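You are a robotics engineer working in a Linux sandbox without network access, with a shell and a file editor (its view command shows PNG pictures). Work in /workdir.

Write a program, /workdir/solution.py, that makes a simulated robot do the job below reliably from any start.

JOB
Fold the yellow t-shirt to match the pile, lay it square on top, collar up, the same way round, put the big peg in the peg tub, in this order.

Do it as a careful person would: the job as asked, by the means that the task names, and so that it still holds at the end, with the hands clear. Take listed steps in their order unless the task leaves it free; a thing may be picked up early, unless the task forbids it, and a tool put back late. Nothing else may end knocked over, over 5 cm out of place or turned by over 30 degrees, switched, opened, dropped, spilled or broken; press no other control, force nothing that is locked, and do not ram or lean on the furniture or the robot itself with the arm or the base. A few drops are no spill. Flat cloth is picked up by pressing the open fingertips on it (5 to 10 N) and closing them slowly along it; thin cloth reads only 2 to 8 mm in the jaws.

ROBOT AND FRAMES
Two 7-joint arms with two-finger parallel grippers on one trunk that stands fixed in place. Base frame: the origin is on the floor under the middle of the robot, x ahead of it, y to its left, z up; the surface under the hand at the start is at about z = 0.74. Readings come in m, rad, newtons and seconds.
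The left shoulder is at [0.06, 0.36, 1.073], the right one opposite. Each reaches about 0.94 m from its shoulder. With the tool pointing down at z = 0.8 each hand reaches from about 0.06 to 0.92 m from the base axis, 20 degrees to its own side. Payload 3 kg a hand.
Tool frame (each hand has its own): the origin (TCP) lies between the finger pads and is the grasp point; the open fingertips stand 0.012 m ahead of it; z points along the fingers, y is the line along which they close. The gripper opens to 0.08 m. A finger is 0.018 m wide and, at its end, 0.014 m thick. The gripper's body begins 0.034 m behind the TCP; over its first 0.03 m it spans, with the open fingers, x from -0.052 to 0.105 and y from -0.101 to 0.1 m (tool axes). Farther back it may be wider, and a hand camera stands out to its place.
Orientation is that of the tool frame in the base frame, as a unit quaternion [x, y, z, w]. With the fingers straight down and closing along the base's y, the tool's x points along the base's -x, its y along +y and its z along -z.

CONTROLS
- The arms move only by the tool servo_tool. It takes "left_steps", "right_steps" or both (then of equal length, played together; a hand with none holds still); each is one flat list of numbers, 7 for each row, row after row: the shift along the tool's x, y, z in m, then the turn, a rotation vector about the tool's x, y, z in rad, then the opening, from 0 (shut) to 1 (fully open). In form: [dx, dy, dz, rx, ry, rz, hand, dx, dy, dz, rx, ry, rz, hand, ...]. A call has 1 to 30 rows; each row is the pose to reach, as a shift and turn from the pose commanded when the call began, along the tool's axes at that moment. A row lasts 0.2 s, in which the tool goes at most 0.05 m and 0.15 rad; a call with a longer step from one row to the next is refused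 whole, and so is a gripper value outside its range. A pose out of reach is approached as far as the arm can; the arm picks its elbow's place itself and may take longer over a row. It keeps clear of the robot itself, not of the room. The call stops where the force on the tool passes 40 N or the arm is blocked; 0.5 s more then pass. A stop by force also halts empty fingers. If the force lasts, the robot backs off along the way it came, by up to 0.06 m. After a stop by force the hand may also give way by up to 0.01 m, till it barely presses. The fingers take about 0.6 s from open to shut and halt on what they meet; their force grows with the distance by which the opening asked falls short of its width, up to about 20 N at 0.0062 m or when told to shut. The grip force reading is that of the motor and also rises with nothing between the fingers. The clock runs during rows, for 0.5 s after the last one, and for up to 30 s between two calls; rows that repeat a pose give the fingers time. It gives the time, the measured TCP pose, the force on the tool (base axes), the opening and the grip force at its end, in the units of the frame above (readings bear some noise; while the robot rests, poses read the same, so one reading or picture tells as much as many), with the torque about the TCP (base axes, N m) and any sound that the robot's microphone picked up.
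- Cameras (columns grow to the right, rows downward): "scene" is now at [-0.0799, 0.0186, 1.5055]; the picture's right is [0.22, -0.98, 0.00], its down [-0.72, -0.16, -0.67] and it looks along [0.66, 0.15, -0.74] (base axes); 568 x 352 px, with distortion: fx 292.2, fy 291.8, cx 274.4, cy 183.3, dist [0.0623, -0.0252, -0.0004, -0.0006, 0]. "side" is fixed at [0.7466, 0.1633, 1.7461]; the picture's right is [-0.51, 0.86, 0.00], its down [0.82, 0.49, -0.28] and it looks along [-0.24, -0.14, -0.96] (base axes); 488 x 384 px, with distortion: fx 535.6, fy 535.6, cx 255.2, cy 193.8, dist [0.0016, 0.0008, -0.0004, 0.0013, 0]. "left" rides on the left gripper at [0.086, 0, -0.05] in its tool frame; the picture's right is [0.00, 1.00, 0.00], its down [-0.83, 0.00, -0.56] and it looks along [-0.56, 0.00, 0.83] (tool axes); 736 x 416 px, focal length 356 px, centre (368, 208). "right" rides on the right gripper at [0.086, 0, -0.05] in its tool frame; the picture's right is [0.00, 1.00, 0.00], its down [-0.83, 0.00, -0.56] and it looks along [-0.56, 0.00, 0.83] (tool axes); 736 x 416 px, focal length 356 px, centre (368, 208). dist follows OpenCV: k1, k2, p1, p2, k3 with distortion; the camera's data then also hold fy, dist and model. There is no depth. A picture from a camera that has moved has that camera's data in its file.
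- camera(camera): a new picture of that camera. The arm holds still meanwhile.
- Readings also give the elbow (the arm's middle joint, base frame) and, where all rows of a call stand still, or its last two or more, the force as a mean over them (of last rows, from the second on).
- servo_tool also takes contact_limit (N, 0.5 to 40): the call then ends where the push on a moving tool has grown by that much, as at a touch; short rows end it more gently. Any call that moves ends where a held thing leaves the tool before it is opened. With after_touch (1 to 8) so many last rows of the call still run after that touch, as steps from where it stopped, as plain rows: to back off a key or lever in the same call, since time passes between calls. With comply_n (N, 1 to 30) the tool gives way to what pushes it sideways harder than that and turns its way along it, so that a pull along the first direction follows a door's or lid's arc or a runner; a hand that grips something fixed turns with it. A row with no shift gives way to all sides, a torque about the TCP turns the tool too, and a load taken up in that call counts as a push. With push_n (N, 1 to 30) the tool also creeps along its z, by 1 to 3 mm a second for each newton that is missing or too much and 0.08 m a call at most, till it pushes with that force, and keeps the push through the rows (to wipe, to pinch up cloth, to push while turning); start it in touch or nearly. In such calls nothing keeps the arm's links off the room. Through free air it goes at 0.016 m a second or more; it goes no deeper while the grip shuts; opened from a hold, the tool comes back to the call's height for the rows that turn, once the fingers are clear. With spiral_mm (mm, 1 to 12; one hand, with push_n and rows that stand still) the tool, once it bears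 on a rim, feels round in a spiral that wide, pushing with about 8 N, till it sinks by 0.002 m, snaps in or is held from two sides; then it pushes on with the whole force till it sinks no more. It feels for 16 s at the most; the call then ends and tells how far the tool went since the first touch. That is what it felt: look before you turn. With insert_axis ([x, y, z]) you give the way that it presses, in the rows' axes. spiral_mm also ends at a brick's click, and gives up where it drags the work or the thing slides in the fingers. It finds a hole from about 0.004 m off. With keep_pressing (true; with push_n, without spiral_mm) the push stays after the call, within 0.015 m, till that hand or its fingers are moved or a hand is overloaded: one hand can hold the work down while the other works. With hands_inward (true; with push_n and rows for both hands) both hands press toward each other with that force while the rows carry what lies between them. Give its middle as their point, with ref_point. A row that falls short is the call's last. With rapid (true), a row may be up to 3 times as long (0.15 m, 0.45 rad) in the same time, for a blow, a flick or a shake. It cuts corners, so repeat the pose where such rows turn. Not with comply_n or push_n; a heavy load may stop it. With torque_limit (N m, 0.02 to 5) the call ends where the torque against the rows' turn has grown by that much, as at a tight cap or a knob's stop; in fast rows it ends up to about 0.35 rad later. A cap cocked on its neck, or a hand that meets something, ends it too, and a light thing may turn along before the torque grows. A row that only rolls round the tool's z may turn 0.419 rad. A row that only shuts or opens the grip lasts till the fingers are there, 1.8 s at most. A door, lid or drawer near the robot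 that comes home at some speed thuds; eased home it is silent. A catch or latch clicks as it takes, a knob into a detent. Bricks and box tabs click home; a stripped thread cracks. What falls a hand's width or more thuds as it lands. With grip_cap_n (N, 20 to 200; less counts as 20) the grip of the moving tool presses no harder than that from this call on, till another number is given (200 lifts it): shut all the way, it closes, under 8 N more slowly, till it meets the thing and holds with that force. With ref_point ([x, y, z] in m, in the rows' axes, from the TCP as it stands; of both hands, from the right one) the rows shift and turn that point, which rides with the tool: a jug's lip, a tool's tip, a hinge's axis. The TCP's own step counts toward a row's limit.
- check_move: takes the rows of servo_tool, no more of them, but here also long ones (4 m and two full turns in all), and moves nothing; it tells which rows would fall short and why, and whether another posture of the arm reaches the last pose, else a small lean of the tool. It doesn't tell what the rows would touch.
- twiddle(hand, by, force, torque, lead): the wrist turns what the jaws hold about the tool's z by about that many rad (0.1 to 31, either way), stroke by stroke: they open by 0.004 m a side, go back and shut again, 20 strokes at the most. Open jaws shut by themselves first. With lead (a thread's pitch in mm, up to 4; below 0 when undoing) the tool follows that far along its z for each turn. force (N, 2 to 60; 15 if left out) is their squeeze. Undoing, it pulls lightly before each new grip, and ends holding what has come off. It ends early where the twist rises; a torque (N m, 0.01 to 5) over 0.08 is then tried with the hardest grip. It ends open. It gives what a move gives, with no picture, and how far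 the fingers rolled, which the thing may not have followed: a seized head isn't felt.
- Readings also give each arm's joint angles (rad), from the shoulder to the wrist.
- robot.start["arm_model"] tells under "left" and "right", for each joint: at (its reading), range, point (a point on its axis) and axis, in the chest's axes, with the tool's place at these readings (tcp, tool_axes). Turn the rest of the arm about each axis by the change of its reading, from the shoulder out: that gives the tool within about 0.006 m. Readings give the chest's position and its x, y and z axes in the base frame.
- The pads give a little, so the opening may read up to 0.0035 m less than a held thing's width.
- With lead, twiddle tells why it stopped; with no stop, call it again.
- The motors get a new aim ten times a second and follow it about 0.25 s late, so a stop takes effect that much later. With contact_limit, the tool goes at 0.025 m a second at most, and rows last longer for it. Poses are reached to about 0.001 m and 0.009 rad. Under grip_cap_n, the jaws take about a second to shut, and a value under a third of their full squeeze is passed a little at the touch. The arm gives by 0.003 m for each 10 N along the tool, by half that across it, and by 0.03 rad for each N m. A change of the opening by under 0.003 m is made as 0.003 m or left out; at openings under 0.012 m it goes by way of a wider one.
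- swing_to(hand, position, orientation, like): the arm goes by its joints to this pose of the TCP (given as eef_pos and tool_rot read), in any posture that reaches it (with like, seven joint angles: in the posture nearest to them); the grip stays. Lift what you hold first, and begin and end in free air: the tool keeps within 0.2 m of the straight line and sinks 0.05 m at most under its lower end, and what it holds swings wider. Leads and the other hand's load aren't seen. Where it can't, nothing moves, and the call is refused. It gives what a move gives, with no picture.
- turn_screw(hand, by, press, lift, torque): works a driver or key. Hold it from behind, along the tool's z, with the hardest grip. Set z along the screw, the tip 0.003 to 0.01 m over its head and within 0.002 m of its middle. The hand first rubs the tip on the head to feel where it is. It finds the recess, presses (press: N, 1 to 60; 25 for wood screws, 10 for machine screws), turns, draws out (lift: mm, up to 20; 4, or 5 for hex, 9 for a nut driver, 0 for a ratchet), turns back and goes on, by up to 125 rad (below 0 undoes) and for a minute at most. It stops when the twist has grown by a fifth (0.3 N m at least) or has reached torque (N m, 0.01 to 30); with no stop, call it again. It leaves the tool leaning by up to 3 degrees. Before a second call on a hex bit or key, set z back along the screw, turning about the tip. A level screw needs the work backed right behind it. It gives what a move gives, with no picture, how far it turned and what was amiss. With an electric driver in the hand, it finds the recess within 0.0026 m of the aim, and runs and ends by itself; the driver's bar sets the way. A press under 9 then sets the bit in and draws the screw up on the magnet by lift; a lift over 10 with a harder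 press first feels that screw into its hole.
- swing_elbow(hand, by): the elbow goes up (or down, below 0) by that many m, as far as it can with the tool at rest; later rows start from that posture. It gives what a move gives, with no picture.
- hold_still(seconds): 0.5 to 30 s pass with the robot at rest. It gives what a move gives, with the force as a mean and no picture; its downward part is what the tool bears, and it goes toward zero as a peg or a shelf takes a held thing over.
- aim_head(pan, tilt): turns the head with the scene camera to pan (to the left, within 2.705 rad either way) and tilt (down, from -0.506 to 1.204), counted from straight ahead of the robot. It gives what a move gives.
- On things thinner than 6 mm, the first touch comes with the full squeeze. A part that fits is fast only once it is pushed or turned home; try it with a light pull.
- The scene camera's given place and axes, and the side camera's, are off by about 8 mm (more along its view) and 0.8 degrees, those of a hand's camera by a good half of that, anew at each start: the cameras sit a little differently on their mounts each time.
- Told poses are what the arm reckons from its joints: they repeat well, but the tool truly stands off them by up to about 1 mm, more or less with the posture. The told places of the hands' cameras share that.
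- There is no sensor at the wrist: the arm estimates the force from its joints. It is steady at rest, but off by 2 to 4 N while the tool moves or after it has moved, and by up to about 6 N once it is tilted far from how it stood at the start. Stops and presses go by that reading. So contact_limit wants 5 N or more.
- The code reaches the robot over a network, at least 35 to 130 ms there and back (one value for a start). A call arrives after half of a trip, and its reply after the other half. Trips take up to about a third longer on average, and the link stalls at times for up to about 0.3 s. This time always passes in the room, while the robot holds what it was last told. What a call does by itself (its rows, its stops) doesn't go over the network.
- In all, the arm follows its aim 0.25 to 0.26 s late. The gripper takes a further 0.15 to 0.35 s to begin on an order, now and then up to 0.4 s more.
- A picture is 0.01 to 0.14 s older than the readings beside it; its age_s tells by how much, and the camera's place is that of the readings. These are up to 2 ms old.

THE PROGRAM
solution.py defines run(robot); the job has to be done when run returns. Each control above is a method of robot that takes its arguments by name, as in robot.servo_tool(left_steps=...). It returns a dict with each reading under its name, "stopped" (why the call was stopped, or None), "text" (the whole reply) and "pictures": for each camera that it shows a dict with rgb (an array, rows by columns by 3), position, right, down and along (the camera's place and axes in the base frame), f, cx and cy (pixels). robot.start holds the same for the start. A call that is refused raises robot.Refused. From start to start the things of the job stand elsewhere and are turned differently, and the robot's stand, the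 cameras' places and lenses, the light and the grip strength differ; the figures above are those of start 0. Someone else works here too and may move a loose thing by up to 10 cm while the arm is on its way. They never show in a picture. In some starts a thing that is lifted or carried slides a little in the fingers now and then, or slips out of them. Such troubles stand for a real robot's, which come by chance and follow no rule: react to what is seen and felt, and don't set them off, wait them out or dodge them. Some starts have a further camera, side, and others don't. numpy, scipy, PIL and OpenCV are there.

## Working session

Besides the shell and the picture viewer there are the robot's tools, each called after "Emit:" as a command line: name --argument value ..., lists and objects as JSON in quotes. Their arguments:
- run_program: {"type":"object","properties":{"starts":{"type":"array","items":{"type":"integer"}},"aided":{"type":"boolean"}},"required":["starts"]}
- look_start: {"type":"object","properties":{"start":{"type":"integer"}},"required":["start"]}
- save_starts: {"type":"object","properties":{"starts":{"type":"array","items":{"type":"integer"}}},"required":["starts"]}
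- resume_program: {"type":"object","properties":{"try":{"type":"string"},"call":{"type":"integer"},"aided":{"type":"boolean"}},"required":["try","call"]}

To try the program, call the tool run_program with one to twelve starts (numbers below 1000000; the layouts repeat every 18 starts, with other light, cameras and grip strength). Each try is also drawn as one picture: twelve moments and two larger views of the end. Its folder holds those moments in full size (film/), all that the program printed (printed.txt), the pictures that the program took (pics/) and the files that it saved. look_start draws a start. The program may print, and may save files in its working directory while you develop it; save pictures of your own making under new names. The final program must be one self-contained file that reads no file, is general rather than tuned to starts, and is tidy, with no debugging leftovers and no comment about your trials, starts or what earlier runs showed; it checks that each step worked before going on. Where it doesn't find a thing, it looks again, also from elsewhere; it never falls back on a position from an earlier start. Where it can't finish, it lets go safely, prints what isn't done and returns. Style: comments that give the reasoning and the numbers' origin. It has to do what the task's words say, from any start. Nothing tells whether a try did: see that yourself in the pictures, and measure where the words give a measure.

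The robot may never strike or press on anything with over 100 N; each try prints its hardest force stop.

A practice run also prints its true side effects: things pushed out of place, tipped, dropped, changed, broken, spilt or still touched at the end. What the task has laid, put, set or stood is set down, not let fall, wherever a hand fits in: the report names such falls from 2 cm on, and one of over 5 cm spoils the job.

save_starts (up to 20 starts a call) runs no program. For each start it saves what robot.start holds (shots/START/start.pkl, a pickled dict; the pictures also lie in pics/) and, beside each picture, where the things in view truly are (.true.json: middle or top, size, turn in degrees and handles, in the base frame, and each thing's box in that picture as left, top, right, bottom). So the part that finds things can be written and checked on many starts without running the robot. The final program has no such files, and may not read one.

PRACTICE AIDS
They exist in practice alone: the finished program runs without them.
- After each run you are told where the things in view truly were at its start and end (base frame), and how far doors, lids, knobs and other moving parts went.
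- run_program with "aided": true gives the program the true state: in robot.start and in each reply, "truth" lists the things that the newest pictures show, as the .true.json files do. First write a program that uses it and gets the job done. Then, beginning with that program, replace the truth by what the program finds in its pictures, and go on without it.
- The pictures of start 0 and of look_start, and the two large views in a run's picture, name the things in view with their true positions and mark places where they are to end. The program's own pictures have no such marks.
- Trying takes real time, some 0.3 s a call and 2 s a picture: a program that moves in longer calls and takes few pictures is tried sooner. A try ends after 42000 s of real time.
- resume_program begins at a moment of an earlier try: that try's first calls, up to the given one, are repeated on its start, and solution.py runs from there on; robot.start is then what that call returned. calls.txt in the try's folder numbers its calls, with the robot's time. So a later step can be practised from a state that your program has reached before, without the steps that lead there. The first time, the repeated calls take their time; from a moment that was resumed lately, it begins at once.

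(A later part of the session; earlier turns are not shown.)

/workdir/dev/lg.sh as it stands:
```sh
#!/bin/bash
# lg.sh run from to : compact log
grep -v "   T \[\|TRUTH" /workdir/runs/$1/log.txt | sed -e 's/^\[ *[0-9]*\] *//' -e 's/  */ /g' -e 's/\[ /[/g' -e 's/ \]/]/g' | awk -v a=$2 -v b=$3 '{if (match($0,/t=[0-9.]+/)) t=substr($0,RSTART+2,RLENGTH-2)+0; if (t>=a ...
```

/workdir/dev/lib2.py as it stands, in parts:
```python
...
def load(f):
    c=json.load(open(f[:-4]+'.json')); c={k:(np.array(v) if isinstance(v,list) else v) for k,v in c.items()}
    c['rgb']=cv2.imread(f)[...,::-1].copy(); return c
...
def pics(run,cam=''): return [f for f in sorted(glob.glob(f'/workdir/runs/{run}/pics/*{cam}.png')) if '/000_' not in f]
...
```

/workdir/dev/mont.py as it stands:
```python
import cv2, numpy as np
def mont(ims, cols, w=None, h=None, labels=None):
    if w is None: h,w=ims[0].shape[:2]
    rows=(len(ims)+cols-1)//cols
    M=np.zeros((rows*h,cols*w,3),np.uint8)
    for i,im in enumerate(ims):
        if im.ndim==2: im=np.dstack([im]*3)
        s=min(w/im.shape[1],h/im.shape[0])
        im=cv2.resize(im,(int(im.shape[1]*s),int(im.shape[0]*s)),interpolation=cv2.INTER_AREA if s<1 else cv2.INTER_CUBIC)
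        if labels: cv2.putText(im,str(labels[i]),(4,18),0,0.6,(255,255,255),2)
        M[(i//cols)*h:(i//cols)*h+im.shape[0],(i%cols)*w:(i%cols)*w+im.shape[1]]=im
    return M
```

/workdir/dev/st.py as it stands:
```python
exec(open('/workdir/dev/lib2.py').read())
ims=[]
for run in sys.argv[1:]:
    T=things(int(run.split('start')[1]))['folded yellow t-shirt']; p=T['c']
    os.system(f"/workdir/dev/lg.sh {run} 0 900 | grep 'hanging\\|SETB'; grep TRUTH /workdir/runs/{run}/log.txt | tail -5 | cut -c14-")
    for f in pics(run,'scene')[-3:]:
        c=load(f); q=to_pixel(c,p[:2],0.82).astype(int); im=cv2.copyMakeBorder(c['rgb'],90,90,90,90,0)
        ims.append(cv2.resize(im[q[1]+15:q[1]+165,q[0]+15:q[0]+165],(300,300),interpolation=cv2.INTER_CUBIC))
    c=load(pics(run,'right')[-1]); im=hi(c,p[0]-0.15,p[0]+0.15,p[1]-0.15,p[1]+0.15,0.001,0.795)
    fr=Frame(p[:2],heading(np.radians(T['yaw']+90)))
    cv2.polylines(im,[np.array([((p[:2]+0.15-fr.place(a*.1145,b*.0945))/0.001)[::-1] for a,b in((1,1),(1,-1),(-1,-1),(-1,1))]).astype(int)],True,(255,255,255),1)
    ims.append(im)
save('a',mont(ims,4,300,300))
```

Emit:
run_program --starts '[540,541,542,543,545,546,549,550,551,554,555,557]' --aided true

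```text
start 540: the program ran to its end; ended at 467 s after 203 calls; force stops 0; side effects: none; picture: runs/023_start540/film.png
truly, at the start (base frame, m): yellow t-shirt middle [0.519, 0.344, 0.762], its own corners (two of the hem, then the upper outer ends) [[0.47, 0.318, 0.743], [0.523, 0.35, 0.742], [0.555, 0.283, 0.741], [0.47, 0.456, 0.742]], the middle of its top edge [0.563, 0.381, 0.742], 22% lying open; big peg middle [0.694, -0.053, 0.748], turned -11.0 degrees; peg tub top [0.65, -0.256, 0.744], turned 26.0 degrees; peg tub middle [0.65, -0.256, 0.765], turned 26.0 degrees; folded yellow t-shirt middle [0.41, -0.269, 0.771], turned -92.0 degrees; folded yellow t-shirt middle [0.409, -0.28, 0.75], turned -95.0 degrees
truly, at the end (base frame, m): yellow t-shirt middle [0.449, 0.282, 0.752], its own corners (two of the hem, then the upper outer ends) [[0.683, 0.348, 0.742], [0.551, 0.06, 0.742], [0.319, 0.293, 0.749], [0.432, 0.395, 0.76]], the middle of its top edge [0.403, 0.35, 0.777], 59% lying open; big peg middle [0.646, -0.254, 0.752], turned -1.0 degrees; peg tub top [0.65, -0.256, 0.744], turned 26.0 degrees

start 541: the program ran to its end; ended at 375 s after 179 calls; force stops 0; side effects: none; picture: runs/023_start541/film.png
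truly, at the start (base frame, m): yellow t-shirt middle [0.578, 0.22, 0.762], its own corners (two of the hem, then the upper outer ends) [[0.542, 0.178, 0.743], [0.579, 0.227, 0.742], [0.634, 0.178, 0.741], [0.49, 0.306, 0.741]], the middle of its top edge [0.605, 0.271, 0.742], 22% lying open; big peg middle [0.707, -0.155, 0.748], turned -16.0 degrees; peg tub top [0.68, -0.37, 0.744], turned -90.0 degrees; folded yellow t-shirt middle [0.459, -0.298, 0.771], turned -87.0 degrees; folded yellow t-shirt middle [0.46, -0.305, 0.75], turned -89.0 degrees; peg tub middle [0.68, -0.37, 0.765], turned -90.0 degrees
truly, at the end (base frame, m): yellow t-shirt middle [0.4, -0.371, 0.79], its own corners (two of the hem, then the upper outer ends) [[0.424, -0.305, 0.783], [0.339, -0.48, 0.742], [0.439, -0.233, 0.789], [0.473, -0.367, 0.792]], the middle of its top edge [0.425, -0.328, 0.82], 21% lying open; big peg middle [0.682, -0.369, 0.752], turned -22.0 degrees; peg tub top [0.68, -0.37, 0.744], turned -90.0 degrees

start 542: the program ran to its end; ended at 332 s after 157 calls; force stops 0; side effects: none; picture: runs/023_start542/film.png
truly, at the start (base frame, m): yellow t-shirt middle [0.553, 0.213, 0.762], its own corners (two of the hem, then the upper outer ends) [[0.5, 0.195, 0.743], [0.557, 0.218, 0.742], [0.578, 0.147, 0.741], [0.522, 0.332, 0.742]], the middle of its top edge [0.602, 0.242, 0.742], 22% lying open; big peg middle [0.589, -0.121, 0.748], turned 52.0 degrees; peg tub top [0.68, -0.42, 0.744], turned -90.0 degrees; folded yellow t-shirt middle [0.467, -0.334, 0.771], turned -84.0 degrees; folded yellow t-shirt middle [0.469, -0.339, 0.75], turned -87.0 degrees; peg tub middle [0.68, -0.42, 0.765], turned -90.0 degrees
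truly, at the end (base frame, m): yellow t-shirt middle [0.484, -0.345, 0.796], its own corners (two of the hem, then the upper outer ends) [[0.572, -0.346, 0.786], [0.588, -0.408, 0.776], [0.507, -0.386, 0.786], [0.488, -0.311, 0.798]], the middle of its top edge [0.533, -0.334, 0.828], 26% lying open; big peg middle [0.681, -0.422, 0.752], turned -26.0 degrees; peg tub top [0.676, -0.419, 0.744], turned -90.0 degrees

start 543: the program ran to its end; ended at 459 s after 208 calls; force stops 0; side effects: none; picture: runs/023_start543/film.png
truly, at the start (base frame, m): yellow t-shirt middle [0.387, 0.136, 0.762], its own corners (two of the hem, then the upper outer ends) [[0.332, 0.128, 0.743], [0.392, 0.14, 0.742], [0.4, 0.067, 0.741], [0.379, 0.258, 0.742]], the middle of its top edge [0.441, 0.156, 0.742], 22% lying open; big peg middle [0.76, -0.246, 0.748], turned -3.0 degrees; peg tub top [0.58, -0.47, 0.744], turned -90.0 degrees; folded yellow t-shirt middle [0.364, -0.337, 0.771], turned -88.0 degrees; folded yellow t-shirt middle [0.364, -0.345, 0.75], turned -91.0 degrees; peg tub middle [0.58, -0.47, 0.765], turned -90.0 degrees
truly, at the end (base frame, m): yellow t-shirt middle [0.562, 0.186, 0.744], its own corners (two of the hem, then the upper outer ends) [[0.775, 0.355, 0.743], [0.788, 0.041, 0.749], [0.479, 0.025, 0.741], [0.471, 0.345, 0.741]], the middle of its top edge [0.363, 0.18, 0.742], 96% lying open; big peg middle [0.58, -0.47, 0.752], turned 113.0 degrees; peg tub top [0.58, -0.47, 0.744], turned -90.0 degrees

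start 545: the program ran to its end; ended at 303 s after 148 calls; force stops 0; side effects: none; picture: runs/023_start545/film.png
truly, at the start (base frame, m): yellow t-shirt middle [0.539, 0.324, 0.762], its own corners (two of the hem, then the upper outer ends) [[0.485, 0.312, 0.743], [0.544, 0.329, 0.742], [0.559, 0.257, 0.741], [0.518, 0.446, 0.742]], the middle of its top edge [0.591, 0.35, 0.742], 22% lying open; big peg middle [0.831, -0.209, 0.748], turned 159.0 degrees; peg tub top [0.73, -0.32, 0.744], turned -90.0 degrees; folded yellow t-shirt middle [0.52, -0.198, 0.771], turned -88.0 degrees; peg tub middle [0.73, -0.32, 0.765], turned -90.0 degrees; folded yellow t-shirt middle [0.52, -0.205, 0.75], turned -90.0 degrees
truly, at the end (base frame, m): yellow t-shirt middle [0.535, -0.211, 0.797], its own corners (two of the hem, then the upper outer ends) [[0.63, -0.231, 0.793], [0.64, -0.265, 0.773], [0.53, -0.234, 0.799], [0.563, -0.15, 0.795]], the middle of its top edge [0.579, -0.222, 0.826], 25% lying open; big peg middle [0.733, -0.321, 0.752], turned -60.0 degrees; peg tub top [0.73, -0.32, 0.744], turned -90.0 degrees

start 546: the program ran to its end; ended at 351 s after 170 calls; force stops 0; side effects: none; picture: runs/023_start546/film.png
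truly, at the start (base frame, m): yellow t-shirt middle [0.501, 0.388, 0.762], its own corners (two of the hem, then the upper outer ends) [[0.452, 0.36, 0.743], [0.504, 0.394, 0.742], [0.539, 0.329, 0.741], [0.447, 0.499, 0.742]], the middle of its top edge [0.543, 0.427, 0.742], 22% lying open; big peg middle [0.761, 0.065, 0.748], turned -83.0 degrees; peg tub top [0.68, -0.27, 0.744], turned -90.0 degrees; peg tub middle [0.68, -0.27, 0.765], turned -90.0 degrees; folded yellow t-shirt middle [0.46, -0.225, 0.771], turned -85.0 degrees; folded yellow t-shirt middle [0.462, -0.23, 0.75], turned -88.0 degrees
truly, at the end (base frame, m): yellow t-shirt middle [0.558, -0.255, 0.79], its own corners (two of the hem, then the upper outer ends) [[0.488, -0.226, 0.783], [0.561, -0.306, 0.772], [0.584, -0.257, 0.741], [0.503, -0.159, 0.792]], the middle of its top edge [0.605, -0.201, 0.787], 25% lying open; big peg middle [0.679, -0.267, 0.752], turned -23.0 degrees; peg tub top [0.681, -0.27, 0.744], turned -90.0 degrees

start 549: the program ran to its end; ended at 325 s after 150 calls; force stops 0; side effects: none; picture: runs/023_start549/film.png
truly, at the start (base frame, m): yellow t-shirt middle [0.433, 0.315, 0.762], its own corners (two of the hem, then the upper outer ends) [[0.382, 0.292, 0.743], [0.437, 0.32, 0.742], [0.464, 0.252, 0.741], [0.39, 0.43, 0.742]], the middle of its top edge [0.479, 0.349, 0.742], 22% lying open; big peg middle [0.616, -0.028, 0.748], turned 124.0 degrees; peg tub top [0.58, -0.37, 0.744], turned -90.0 degrees; peg tub middle [0.58, -0.37, 0.765], turned -90.0 degrees; folded yellow t-shirt middle [0.402, -0.166, 0.771], turned -103.0 degrees; folded yellow t-shirt middle [0.399, -0.176, 0.75], turned -106.0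 degrees
truly, at the end (base frame, m): yellow t-shirt middle [0.401, -0.165, 0.796], its own corners (two of the hem, then the upper outer ends) [[0.499, -0.19, 0.792], [0.502, -0.237, 0.793], [0.412, -0.192, 0.787], [0.4, -0.197, 0.804]], the middle of its top edge [0.487, -0.197, 0.801], 26% lying open; big peg middle [0.581, -0.37, 0.752], turned 124.0 degrees; peg tub top [0.58, -0.37, 0.744], turned -90.0 degrees

start 550: the program ran to its end; ended at 297 s after 150 calls; force stops 0; side effects: none; picture: runs/023_start550/film.png
truly, at the start (base frame, m): yellow t-shirt middle [0.501, 0.436, 0.762], its own corners (two of the hem, then the upper outer ends) [[0.452, 0.409, 0.743], [0.504, 0.442, 0.742], [0.538, 0.377, 0.741], [0.448, 0.547, 0.742]], the middle of its top edge [0.544, 0.474, 0.742], 22% lying open; big peg middle [0.619, -0.097, 0.748], turned -74.0 degrees; peg tub top [0.63, -0.22, 0.744], turned -90.0 degrees; peg tub middle [0.63, -0.22, 0.765], turned -90.0 degrees; folded yellow t-shirt middle [0.415, -0.152, 0.771], turned -91.0 degrees; folded yellow t-shirt middle [0.413, -0.161, 0.75], turned -93.0 degrees
truly, at the end (base frame, m): yellow t-shirt middle [0.418, -0.167, 0.796], its own corners (two of the hem, then the upper outer ends) [[0.506, -0.162, 0.787], [0.501, -0.26, 0.749], [0.428, -0.193, 0.794], [0.429, -0.092, 0.789]], the middle of its top edge [0.517, -0.13, 0.803], 28% lying open; big peg middle [0.634, -0.219, 0.752], turned 150.0 degrees; peg tub top [0.631, -0.22, 0.744], turned -90.0 degrees

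start 551: the program ran to its end; ended at 399 s after 187 calls; force stops 0; side effects: none; picture: runs/023_start551/film.png
truly, at the start (base frame, m): yellow t-shirt middle [0.56, 0.16, 0.762], its own corners (two of the hem, then the upper outer ends) [[0.521, 0.12, 0.743], [0.562, 0.167, 0.742], [0.613, 0.114, 0.741], [0.478, 0.252, 0.742]], the middle of its top edge [0.591, 0.209, 0.742], 22% lying open; big peg middle [0.563, -0.169, 0.748], turned -4.0 degrees; peg tub top [0.63, -0.47, 0.744], turned -90.0 degrees; folded yellow t-shirt middle [0.403, -0.406, 0.771], turned -88.0 degrees; peg tub middle [0.63, -0.47, 0.765], turned -90.0 degrees; folded yellow t-shirt middle [0.402, -0.414, 0.75], turned -90.0 degrees
truly, at the end (base frame, m): yellow t-shirt middle [0.557, 0.187, 0.745], its own corners (two of the hem, then the upper outer ends) [[0.777, 0.341, 0.751], [0.778, 0.037, 0.751], [0.45, 0.054, 0.741], [0.491, 0.361, 0.741]], the middle of its top edge [0.361, 0.179, 0.742], 91% lying open; big peg middle [0.628, -0.467, 0.752], turned 148.0 degrees; peg tub top [0.63, -0.47, 0.744], turned -90.0 degrees

start 554: the program ran to its end; ended at 431 s after 212 calls; force stops 1, the hardest at 40 N; side effects: none; picture: runs/023_start554/film.png
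truly, at the start (base frame, m): yellow t-shirt middle [0.398, 0.307, 0.762], its own corners (two of the hem, then the upper outer ends) [[0.347, 0.285, 0.743], [0.402, 0.312, 0.742], [0.429, 0.244, 0.741], [0.356, 0.423, 0.742]], the middle of its top edge [0.444, 0.341, 0.742], 22% lying open; big peg middle [0.676, 0.022, 0.748], turned -56.0 degrees; peg tub top [0.58, -0.27, 0.744], turned -90.0 degrees; peg tub middle [0.58, -0.27, 0.765], turned -90.0 degrees; folded yellow t-shirt middle [0.367, -0.24, 0.771], turned -83.0 degrees; folded yellow t-shirt middle [0.37, -0.244, 0.75], turned -86.0 degrees
truly, at the end (base frame, m): yellow t-shirt middle [0.519, 0.325, 0.769], its own corners (two of the hem, then the upper outer ends) [[0.547, 0.373, 0.75], [0.536, 0.33, 0.741], [0.526, 0.298, 0.741], [0.569, 0.251, 0.77]], the middle of its top edge [0.49, 0.191, 0.763], 22% lying open; big peg middle [0.58, -0.27, 0.752], turned 169.0 degrees; peg tub top [0.58, -0.27, 0.744], turned -90.0 degrees

start 555: the program ran to its end; ended at 356 s after 177 calls; force stops 2, the hardest at 52 N; side effects: none; picture: runs/023_start555/film.png
truly, at the start (base frame, m): yellow t-shirt middle [0.392, 0.218, 0.762], its own corners (two of the hem, then the upper outer ends) [[0.341, 0.197, 0.743], [0.397, 0.223, 0.742], [0.422, 0.154, 0.741], [0.354, 0.335, 0.742]], the middle of its top edge [0.44, 0.25, 0.742], 22% lying open; big peg middle [0.593, -0.014, 0.748], turned -164.0 degrees; peg tub top [0.58, -0.37, 0.744], turned -90.0 degrees; peg tub middle [0.58, -0.37, 0.765], turned -90.0 degrees; folded yellow t-shirt middle [0.369, -0.32, 0.771], turned -88.0 degrees; folded yellow t-shirt middle [0.368, -0.327, 0.75], turned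 -90.0 degrees
truly, at the end (base frame, m): yellow t-shirt middle [0.43, -0.318, 0.806], its own corners (two of the hem, then the upper outer ends) [[0.49, -0.27, 0.778], [0.456, -0.317, 0.786], [0.471, -0.387, 0.782], [0.481, -0.342, 0.783]], the middle of its top edge [0.477, -0.316, 0.801], 20% lying open; big peg middle [0.582, -0.37, 0.752], turned -21.0 degrees; peg tub top [0.58, -0.37, 0.744], turned -90.0 degrees

start 557: the program ran to its end; ended at 270 s after 138 calls; force stops 0; side effects: none; picture: runs/023_start557/film.png
truly, at the start (base frame, m): yellow t-shirt middle [0.626, 0.284, 0.762], its own corners (two of the hem, then the upper outer ends) [[0.572, 0.272, 0.743], [0.632, 0.288, 0.742], [0.645, 0.216, 0.741], [0.609, 0.405, 0.742]], the middle of its top edge [0.679, 0.308, 0.742], 22% lying open; big peg middle [0.811, -0.098, 0.748], turned -65.0 degrees; peg tub top [0.73, -0.32, 0.744], turned -90.0 degrees; folded yellow t-shirt middle [0.52, -0.155, 0.771], turned -87.0 degrees; folded yellow t-shirt middle [0.52, -0.162, 0.75], turned -90.0 degrees; peg tub middle [0.73, -0.32, 0.765], turned -90.0 degrees
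truly, at the end (base frame, m): yellow t-shirt middle [0.604, 0.133, 0.745], its own corners (two of the hem, then the upper outer ends) [[0.824, 0.264, 0.742], [0.825, 0.05, 0.761], [0.507, 0.052, 0.766], [0.504, 0.358, 0.742]], the middle of its top edge [0.406, 0.119, 0.742], 80% lying open; big peg middle [0.733, -0.32, 0.752], turned -63.0 degrees; peg tub top [0.73, -0.32, 0.744], turned -90.0 degrees
```

```bash
cd /workdir; cat > dev/sum.py <<'E'
import sys,re,glob
for d in sorted(glob.glob(f'/workdir/runs/{sys.argv[1]}_start*')):
    if len(sys.argv)>2 and d.split('start')[-1] not in sys.argv[2:]: continue
    out=[];prev=''
    for l in open(d+'/log.txt'):
        l=re.sub(r'^\[ *\d+\] *','',l.strip())
        if l.startswith('CHECK'): out.append('\n  @'+l.split('t=')[1].split('.')[0])
        elif l.startswith('SETB'):
            m=re.search(r'\| ([^|]*)$',prev); out.append('!!'+l[8:60]+' <'+(re.sub(r'out of reach, approached as far as the arm can: ','',m.group(1))[:110] if m else '')+'>')
        elif l.startswith(('flat','widths','hanging','hem','tab ','stack','swing refused','N ')): out.append(re.sub(r'(\.\d{3})\d',r'\1',l).replace('0.','.')[:100 if l[0]!='t' else 15])
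        if l.startswith(('move','swing t')): prev=l
    print(d.split('start')[-1],' '.join(out))
E
python3 dev/sum.py 023
```

```text
540 
  @39 hem score .004 tab 1 .003 .005 
  @93 hem score .001 flat? [.705 .161] -2.000 .318 collar -.312 -.021 .003 
  @125 hem score .001 flat? [.779 .191] 1.000 .317 collar -.439 .007 .002 
  @153 widths [.263 .260 .275] collar -.437 -.003 .003 yaw -1.520 
  @182 widths [.190 .186 .189] collar -.437 .003 .002 yaw -.460 hanging .384 end .055 spacing .144 shift .004 !!the left hand fell short of its goal < left hand row 11 (row 11: the arm would meet the other arm; short by 0.017 m and 0.0 rad)> 
  @236 hem score .004 tab -1 .002 .00 
  @296 hem score .004 !!a move was stopped: stopped in row 14 (right hand):  <stopped in row 14 (right hand): the held thing left the tool; the commanded pose is now th> 
  @342 hem score .004 tab -1 .002 .00 
  @396 hem score .004
541 
  @43 hem score .004 tab 1 .003 .003 
  @94 hem score .002 tab 1 .003 .003 
  @141 hem score .004 
  @172 hem score .002 flat? [.704 .183] -7.000 .313 collar -.345 .041 .005 
  @207 hem score .001 flat? [.781 .189] 1.000 .316 collar -.437 -.001 .003 
  @235 widths [.268 .263 .292] collar -.434 -.009 .003 yaw -1.128 
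  @265 widths [.178 .182 .189] collar -.437 -.001 .003 yaw .681 hanging .383 end .053 spacing .144 shift -.000 !!the left hand fell short of its goal < left hand row 9 (row 9: the arm would meet the other arm; short by 0.018 m and 0.017 rad)> swing refused it found no way there; nothing moved !!the left hand fell short of its goal < left hand row 4 (row 4: the arm is stretched; short by 0.013 m and 0.0 rad)> swing refused it found no way there; nothing moved !!the left hand fell short of its goal < left hand row 4 (row 4: the arm is stretched; short by 0.013 m and 0.0 rad)>
542 
  @36 hem score .004 tab -1 .001 .00 
  @83 hem score .004 
  @116 hem score .001 flat? [.697 .204] 2.000 .318 collar -.314 -.017 .004 
  @157 hem score .001 flat? [.787 .195] 2.000 .317 collar -.438 .013 .003 
  @184 widths [.264 .267 .274] collar -.437 .005 .002 yaw -1.307 
  @212 widths [.192 .194 .200] collar -.438 .011 .002 yaw -.114 hanging .387 end .056 spacing .150 shift .002 !!the right hand fell short of its goal < right hand row 6 (row 6: joint 7 at its end (1 is at the shoulder); short by 0.004 m and 0.07 rad)>
543 
  @42 hem score .004 tab 1 .001 .002 
  @90 hem score .001 flat? [.702 .162] -3.000 .321 collar -.313 -.025 .004 
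  @129 hem score .001 flat? [.777 .188] -2.000 .320 collar -.436 -.003 .003 
  @157 widths [.266 .259 .278] collar -.439 -.009 .003 yaw -3.529 
  @196 widths [.181 .180 .183] collar -.440 -.007 .003 yaw -2.443 hanging .389 end .058 spacing .138 shift .000 !!the left hand fell short of its goal < right hand row 11 (row 11: the arm would meet the robot's body; short by 0.009 m and 0.0 rad)> 
  @266 hem score .004 tab 1 .003 .003 
  @313 hem score .004 
  @345 hem score .004 tab 1 .002 .002 
  @393 hem score .001 flat? [.696 .167] -3.000 .317 collar -.319 -.045 .004
545 
  @37 hem score .004 tab 1 .001 .001 
  @86 hem score .001 flat? [.713 .160] -3.000 .318 collar -.316 -.045 .003 
  @124 hem score .001 flat? [.820 .190] -1.000 .316 collar -.435 .003 .003 
  @154 widths [.272 .257 .288] collar -.439 -.021 .003 yaw -4.261 swing refused it found no way there; nothing moved !!the right hand fell short of its goal < right hand row 16 (row 16: the arm would meet the other arm; short by 0.025 m and 0.017 rad)> 
  @170 widths [.272 .257 .287] collar -.438 -.021 .004 yaw -4.430 swing refused it found no way there; nothing moved !!the right hand fell short of its goal < right hand row 16 (row 16: the arm would meet the other arm; short by 0.023 m and 0.017 rad)> 
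  @186 widths [.271 .257 .283] collar -.437 -.021 .003 yaw -4.254 
  @223 widths [.182 .184 .184] collar -.439 -.019 .003 yaw -3.290 hanging .388 end .057 spacing .139 shift -.005
546 
  @59 hem score .004 tab 1 .003 .002 
  @112 hem score .004 
  @150 hem score .001 flat? [.700 .210] 3.000 .317 collar -.323 -.033 .004 
  @184 hem score .001 flat? [.777 .185] -2.000 .314 collar -.434 .003 .002 
  @215 widths [.259 .255 .267] collar -.440 -.007 .002 yaw -3.163 
  @242 widths [.189 .184 .177] collar -.441 -.007 .002 yaw -2.241 hanging .391 end .061 spacing .132 shift .002 !!the left hand fell short of its goal < left hand row 11 (row 11: the arm would meet the other arm; short by 0.009 m and 0.0 rad)> 
  @289 hem score .004 swing refused it found no way there; nothing moved !!the left hand fell short of its goal < left hand row 16 (row 16: the arm would meet the other arm; short by 0.044 m and 0.035 rad)> 
  @297 hem score .004 swing refused it found no way there; nothing moved !!the left hand fell short of its goal < left hand row 16 (row 16: the arm would meet the other arm; short by 0.042 m and 0.035 rad)> 
  @305 hem score .004 swing refused it found no way there; nothing moved !!the left hand fell short of its goal < left hand row 16 (row 16: the arm would meet the other arm; short by 0.045 m and 0.035 rad)>
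549 
  @68 hem score .004 tab 1 .001 .002 
  @122 hem score .001 flat? [.711 .181] -2.000 .319 collar -.320 -.035 .004 
  @166 hem score .001 flat? [.783 .202] -1.000 .318 collar -.440 .005 .002 
  @202 widths [.268 .257 .285] collar -.440 -.019 .002 yaw -4.763 
  @240 widths [.180 .177 .176] collar -.439 -.013 .002 yaw -5.356 hanging .390 end .061 spacing .131 shift -.000
550 
  @63 hem score .004 tab 1 .000 .003 
  @111 hem score .001 flat? [.707 .177] -3.000 .318 collar -.312 -.021 .004 
  @149 hem score .001 flat? [.785 .205] -1.000 .319 collar -.441 .005 .002 
  @177 widths [.262 .257 .269] collar -.437 -.007 .003 yaw -3.710 
  @214 widths [.183 .179 .168] collar -.439 -.005 .003 yaw -4.373 hanging .391 end .062 spacing .125 shift .005
551 
  @38 hem score .004 tab 1 .002 .004 
  @85 hem score .001 flat? [.705 .154] -3.000 .320 collar -.317 -.029 .004 
  @119 hem score .000 flat? [.776 .190] .000 .316 collar -.432 .015 .002 
  @147 widths [.259 .262 .276] collar -.438 .011 .002 yaw -1.783 
  @175 widths [.203 .196 .193] collar -.439 .011 .002 yaw -1.669 hem score .004 tab 1 .005 .006 
  @220 hem score .004 
  @251 hem score .004 tab -1 .003 .00 
  @295 hem score .004 
  @329 hem score .001 flat? [.692 .202] 4.000 .306 collar -.341 -.043 .004
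554 
  @66 hem score .004 tab 1 .001 .001 
  @114 hem score .001 flat? [.719 .169] -2.000 .321 collar -.300 -.007 .003 
  @151 hem score .001 flat? [.785 .190] -1.000 .319 collar -.442 .005 .002 
  @179 widths [.260 .262 .277] collar -.437 .005 .002 yaw -1.484 !!the right hand fell short of its goal < right hand row 1 (row 1: the arm would meet the other arm; short by 0.017 m and 0.122 rad)> 
  @193 widths [.260 .262 .278] collar -.437 .005 .002 yaw -1.396 
  @237 widths [.196 .184 .176] collar -.439 .005 .002 yaw -3.187 hanging .390 end .062 spacing .131 shift .005 !!the right hand fell short of its goal < right hand row 12 (row 12: the arm would meet the robot's body; short by 0.022 m and 0.0 rad)> 
  @288 hem score .004 !!the shirt did not fall open <> 
  @324 hem score .004 !!the shirt did not fall open <> 
  @360 hem score .004 !!the shirt did not fall open <>
555 
  @63 hem score .004 !!a move was stopped: stopped in row 5 (left hand): th <stopped in row 5 (left hand): the force on the tool passed its limit at 52 N (the readings> 
  @82 hem score .004 !!a move was stopped: stopped in row 5 (left hand): th <stopped in row 5 (left hand): the force on the tool passed its limit at 49 N (the readings> 
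  @100 hem score .004 tab 1 .003 .003 
  @148 hem score .001 flat? [.709 .167] -1.000 .319 collar -.304 .011 .003 
  @184 hem score .001 flat? [.782 .190] .000 .320 collar -.438 .015 .002 
  @213 widths [.267 .265 .274] collar -.436 .003 .002 yaw -2.257 
  @242 widths [.197 .196 .198] collar -.440 .005 .002 yaw -1.881 hanging .384 end .054 spacing .150 shift .002 !!the right hand fell short of its goal < right hand row 12 (row 12: the arm would meet the other arm; short by 0.022 m and 0.0 rad)> swing refused it found no way there; nothing moved !!the left hand fell short of its goal < left hand row 4 (row 4: the arm is stretched; short by 0.013 m and 0.0 rad)> swing refused it found no way there; nothing moved !!the left hand fell short of its goal < left hand row 4 (row 4: the arm is stretched; short by 0.012 m and 0.0 rad)>
557 
  @35 hem score .004 tab 1 .002 .005 
  @81 hem score .001 flat? [.722 .177] -2.000 .320 collar -.320 -.015 .003 
  @121 hem score .001 flat? [.826 .208] .000 .316 collar -.439 .013 .002 
  @153 widths [.263 .261 .283] collar -.438 -.001 .002 yaw -3.237 swing refused it found no way there; nothing moved !!the right hand fell short of its goal < right hand row 16 (row 16: the arm would meet the other arm; short by 0.019 m and 0.0 rad)> 
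  @167 widths [.265 .261 .281] collar -.438 -.001 .002 yaw -3.237 swing refused it found no way there; nothing moved !!the right hand fell short of its goal < right hand row 16 (row 16: the arm would meet the other arm; short by 0.02 m and 0.0 rad)> 
  @182 widths [.263 .261 .283] collar -.438 -.001 .002 yaw -3.237 swing refused it found no way there; nothing moved !!the right hand fell short of its goal < right hand row 16 (row 16: the arm would meet the other arm; short by 0.024 m and 0.017 rad)> 
  @196 widths [.263 .261 .283] collar -.438 -.001 .002 yaw -3.270 swing refused it found no way there; nothing moved !!the right hand fell short of its goal < right hand row 16 (row 16: the arm would meet the other arm; short by 0.022 m and 0.0 rad)> 
  @210 widths [.265 .261 .281] collar -.438 -.001 .002 yaw -3.237 swing refused it found no way there; nothing moved !!the right hand fell short of its goal < right hand row 16 (row 16: the arm would meet the other arm; short by 0.019 m and 0.0 rad)> 
  @223 widths [.265 .261 .283] collar -.438 -.001 .002 yaw -3.237 swing refused it found no way there; nothing moved !!the right hand fell short of its goal < right hand row 16 (row 16: the arm would meet the other arm; short by 0.019 m and 0.0 rad)>
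```

```bash
cd /workdir; dev/lg.sh 023_start555 62 72 330 | sed 's/| r .*|/|/' ; dev/lg.sh 023_start554 183 189 300; python3 dev/st.py 023_start545 023_start549 023_start550 > /dev/null; cat > /tmp/a.py <<'E'
exec(open('/workdir/dev/lib2.py').read())
s=open('/workdir/dev/st.py').read()
s=s.replace("c=load(pics(run,'right')[-1])","c=load([f for f in pics(run,'right') if f>pics(run,'scene')[-1]][0])").replace("    os.system","    0 and os.system")
open('/workdir/dev/st.py','w').write(s)
E
python3 /tmp/a.py; python3 dev/st.py 023_start545 023_start549 023_start550
```

```text
swing t=63.9 l [0.541 0.219 1.27] F[1 -1 -1] o79.9 g0 q[0.2 0.2 0. 0.1]| 
CHECKPOINT step t=63.9
hem score 0.0045
swing t=68.2 l [0.344 0.331 0.88] F[1 -1 0] o79.9 g0 q[0.2 -0.3 -0. -0.4]| 
move t=69.6 l [0.344 0.33 0.785] F[0 0 0] o24.1 g0 q[0.1 0.1 -0. -0.8]| 
move t=71.2 l [0.345 0.33 0.761] F[2 0 0] o24.1 g0 q[0.2 0.2 -0.1 -0.9]| 
swing t=184.6 l [0.768 0.228 0.881] F[-1 -1 0] o79.6 g0 q[0.2 0.7 -0. 0.]| r [0.426 0.216 0.899] F[0 -1 0] o23.4 g0 q[0.6 0.7 0.3 0.6]| stopped (left hand): the force on the tool passed its limit at 40 N (the readings are from
move t=185.4 l [0.768 0.228 0.88] F[-1 1 0] o79.6 g0 q[0.2 0.7 -0. 0.]| r [0.428 0.216 0.899] F[1 2 1] o23.4 g0 q[0.6 0.7 0.3 0.6]| right hand out of reach, approached as far as the arm can: row 1 (row 1: the arm would meet the other arm; short by 0.017 m and 0.122 rad)
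SETBACK the right hand fell short of its goal
move t=187.4 l [0.768 0.228 0.879] F[0 1 0] o79.6 g0 q[0.2 0.7 -0. 0.]| r [0.428 0.216 0.899] F[1 2 1] o35.6 g0 q[0.6 0.7 0.3 0.6]| 
move t=188.2 l [0.768 0.228 0.9] F[0 0 -1] o79.6 g0 q[0.2 0.7 -0. 0.]| r [0.428 0.216 0.899] F[1 2 1] o35.6 g0 q[0.6 0.7 0.3 0.6]| 
```

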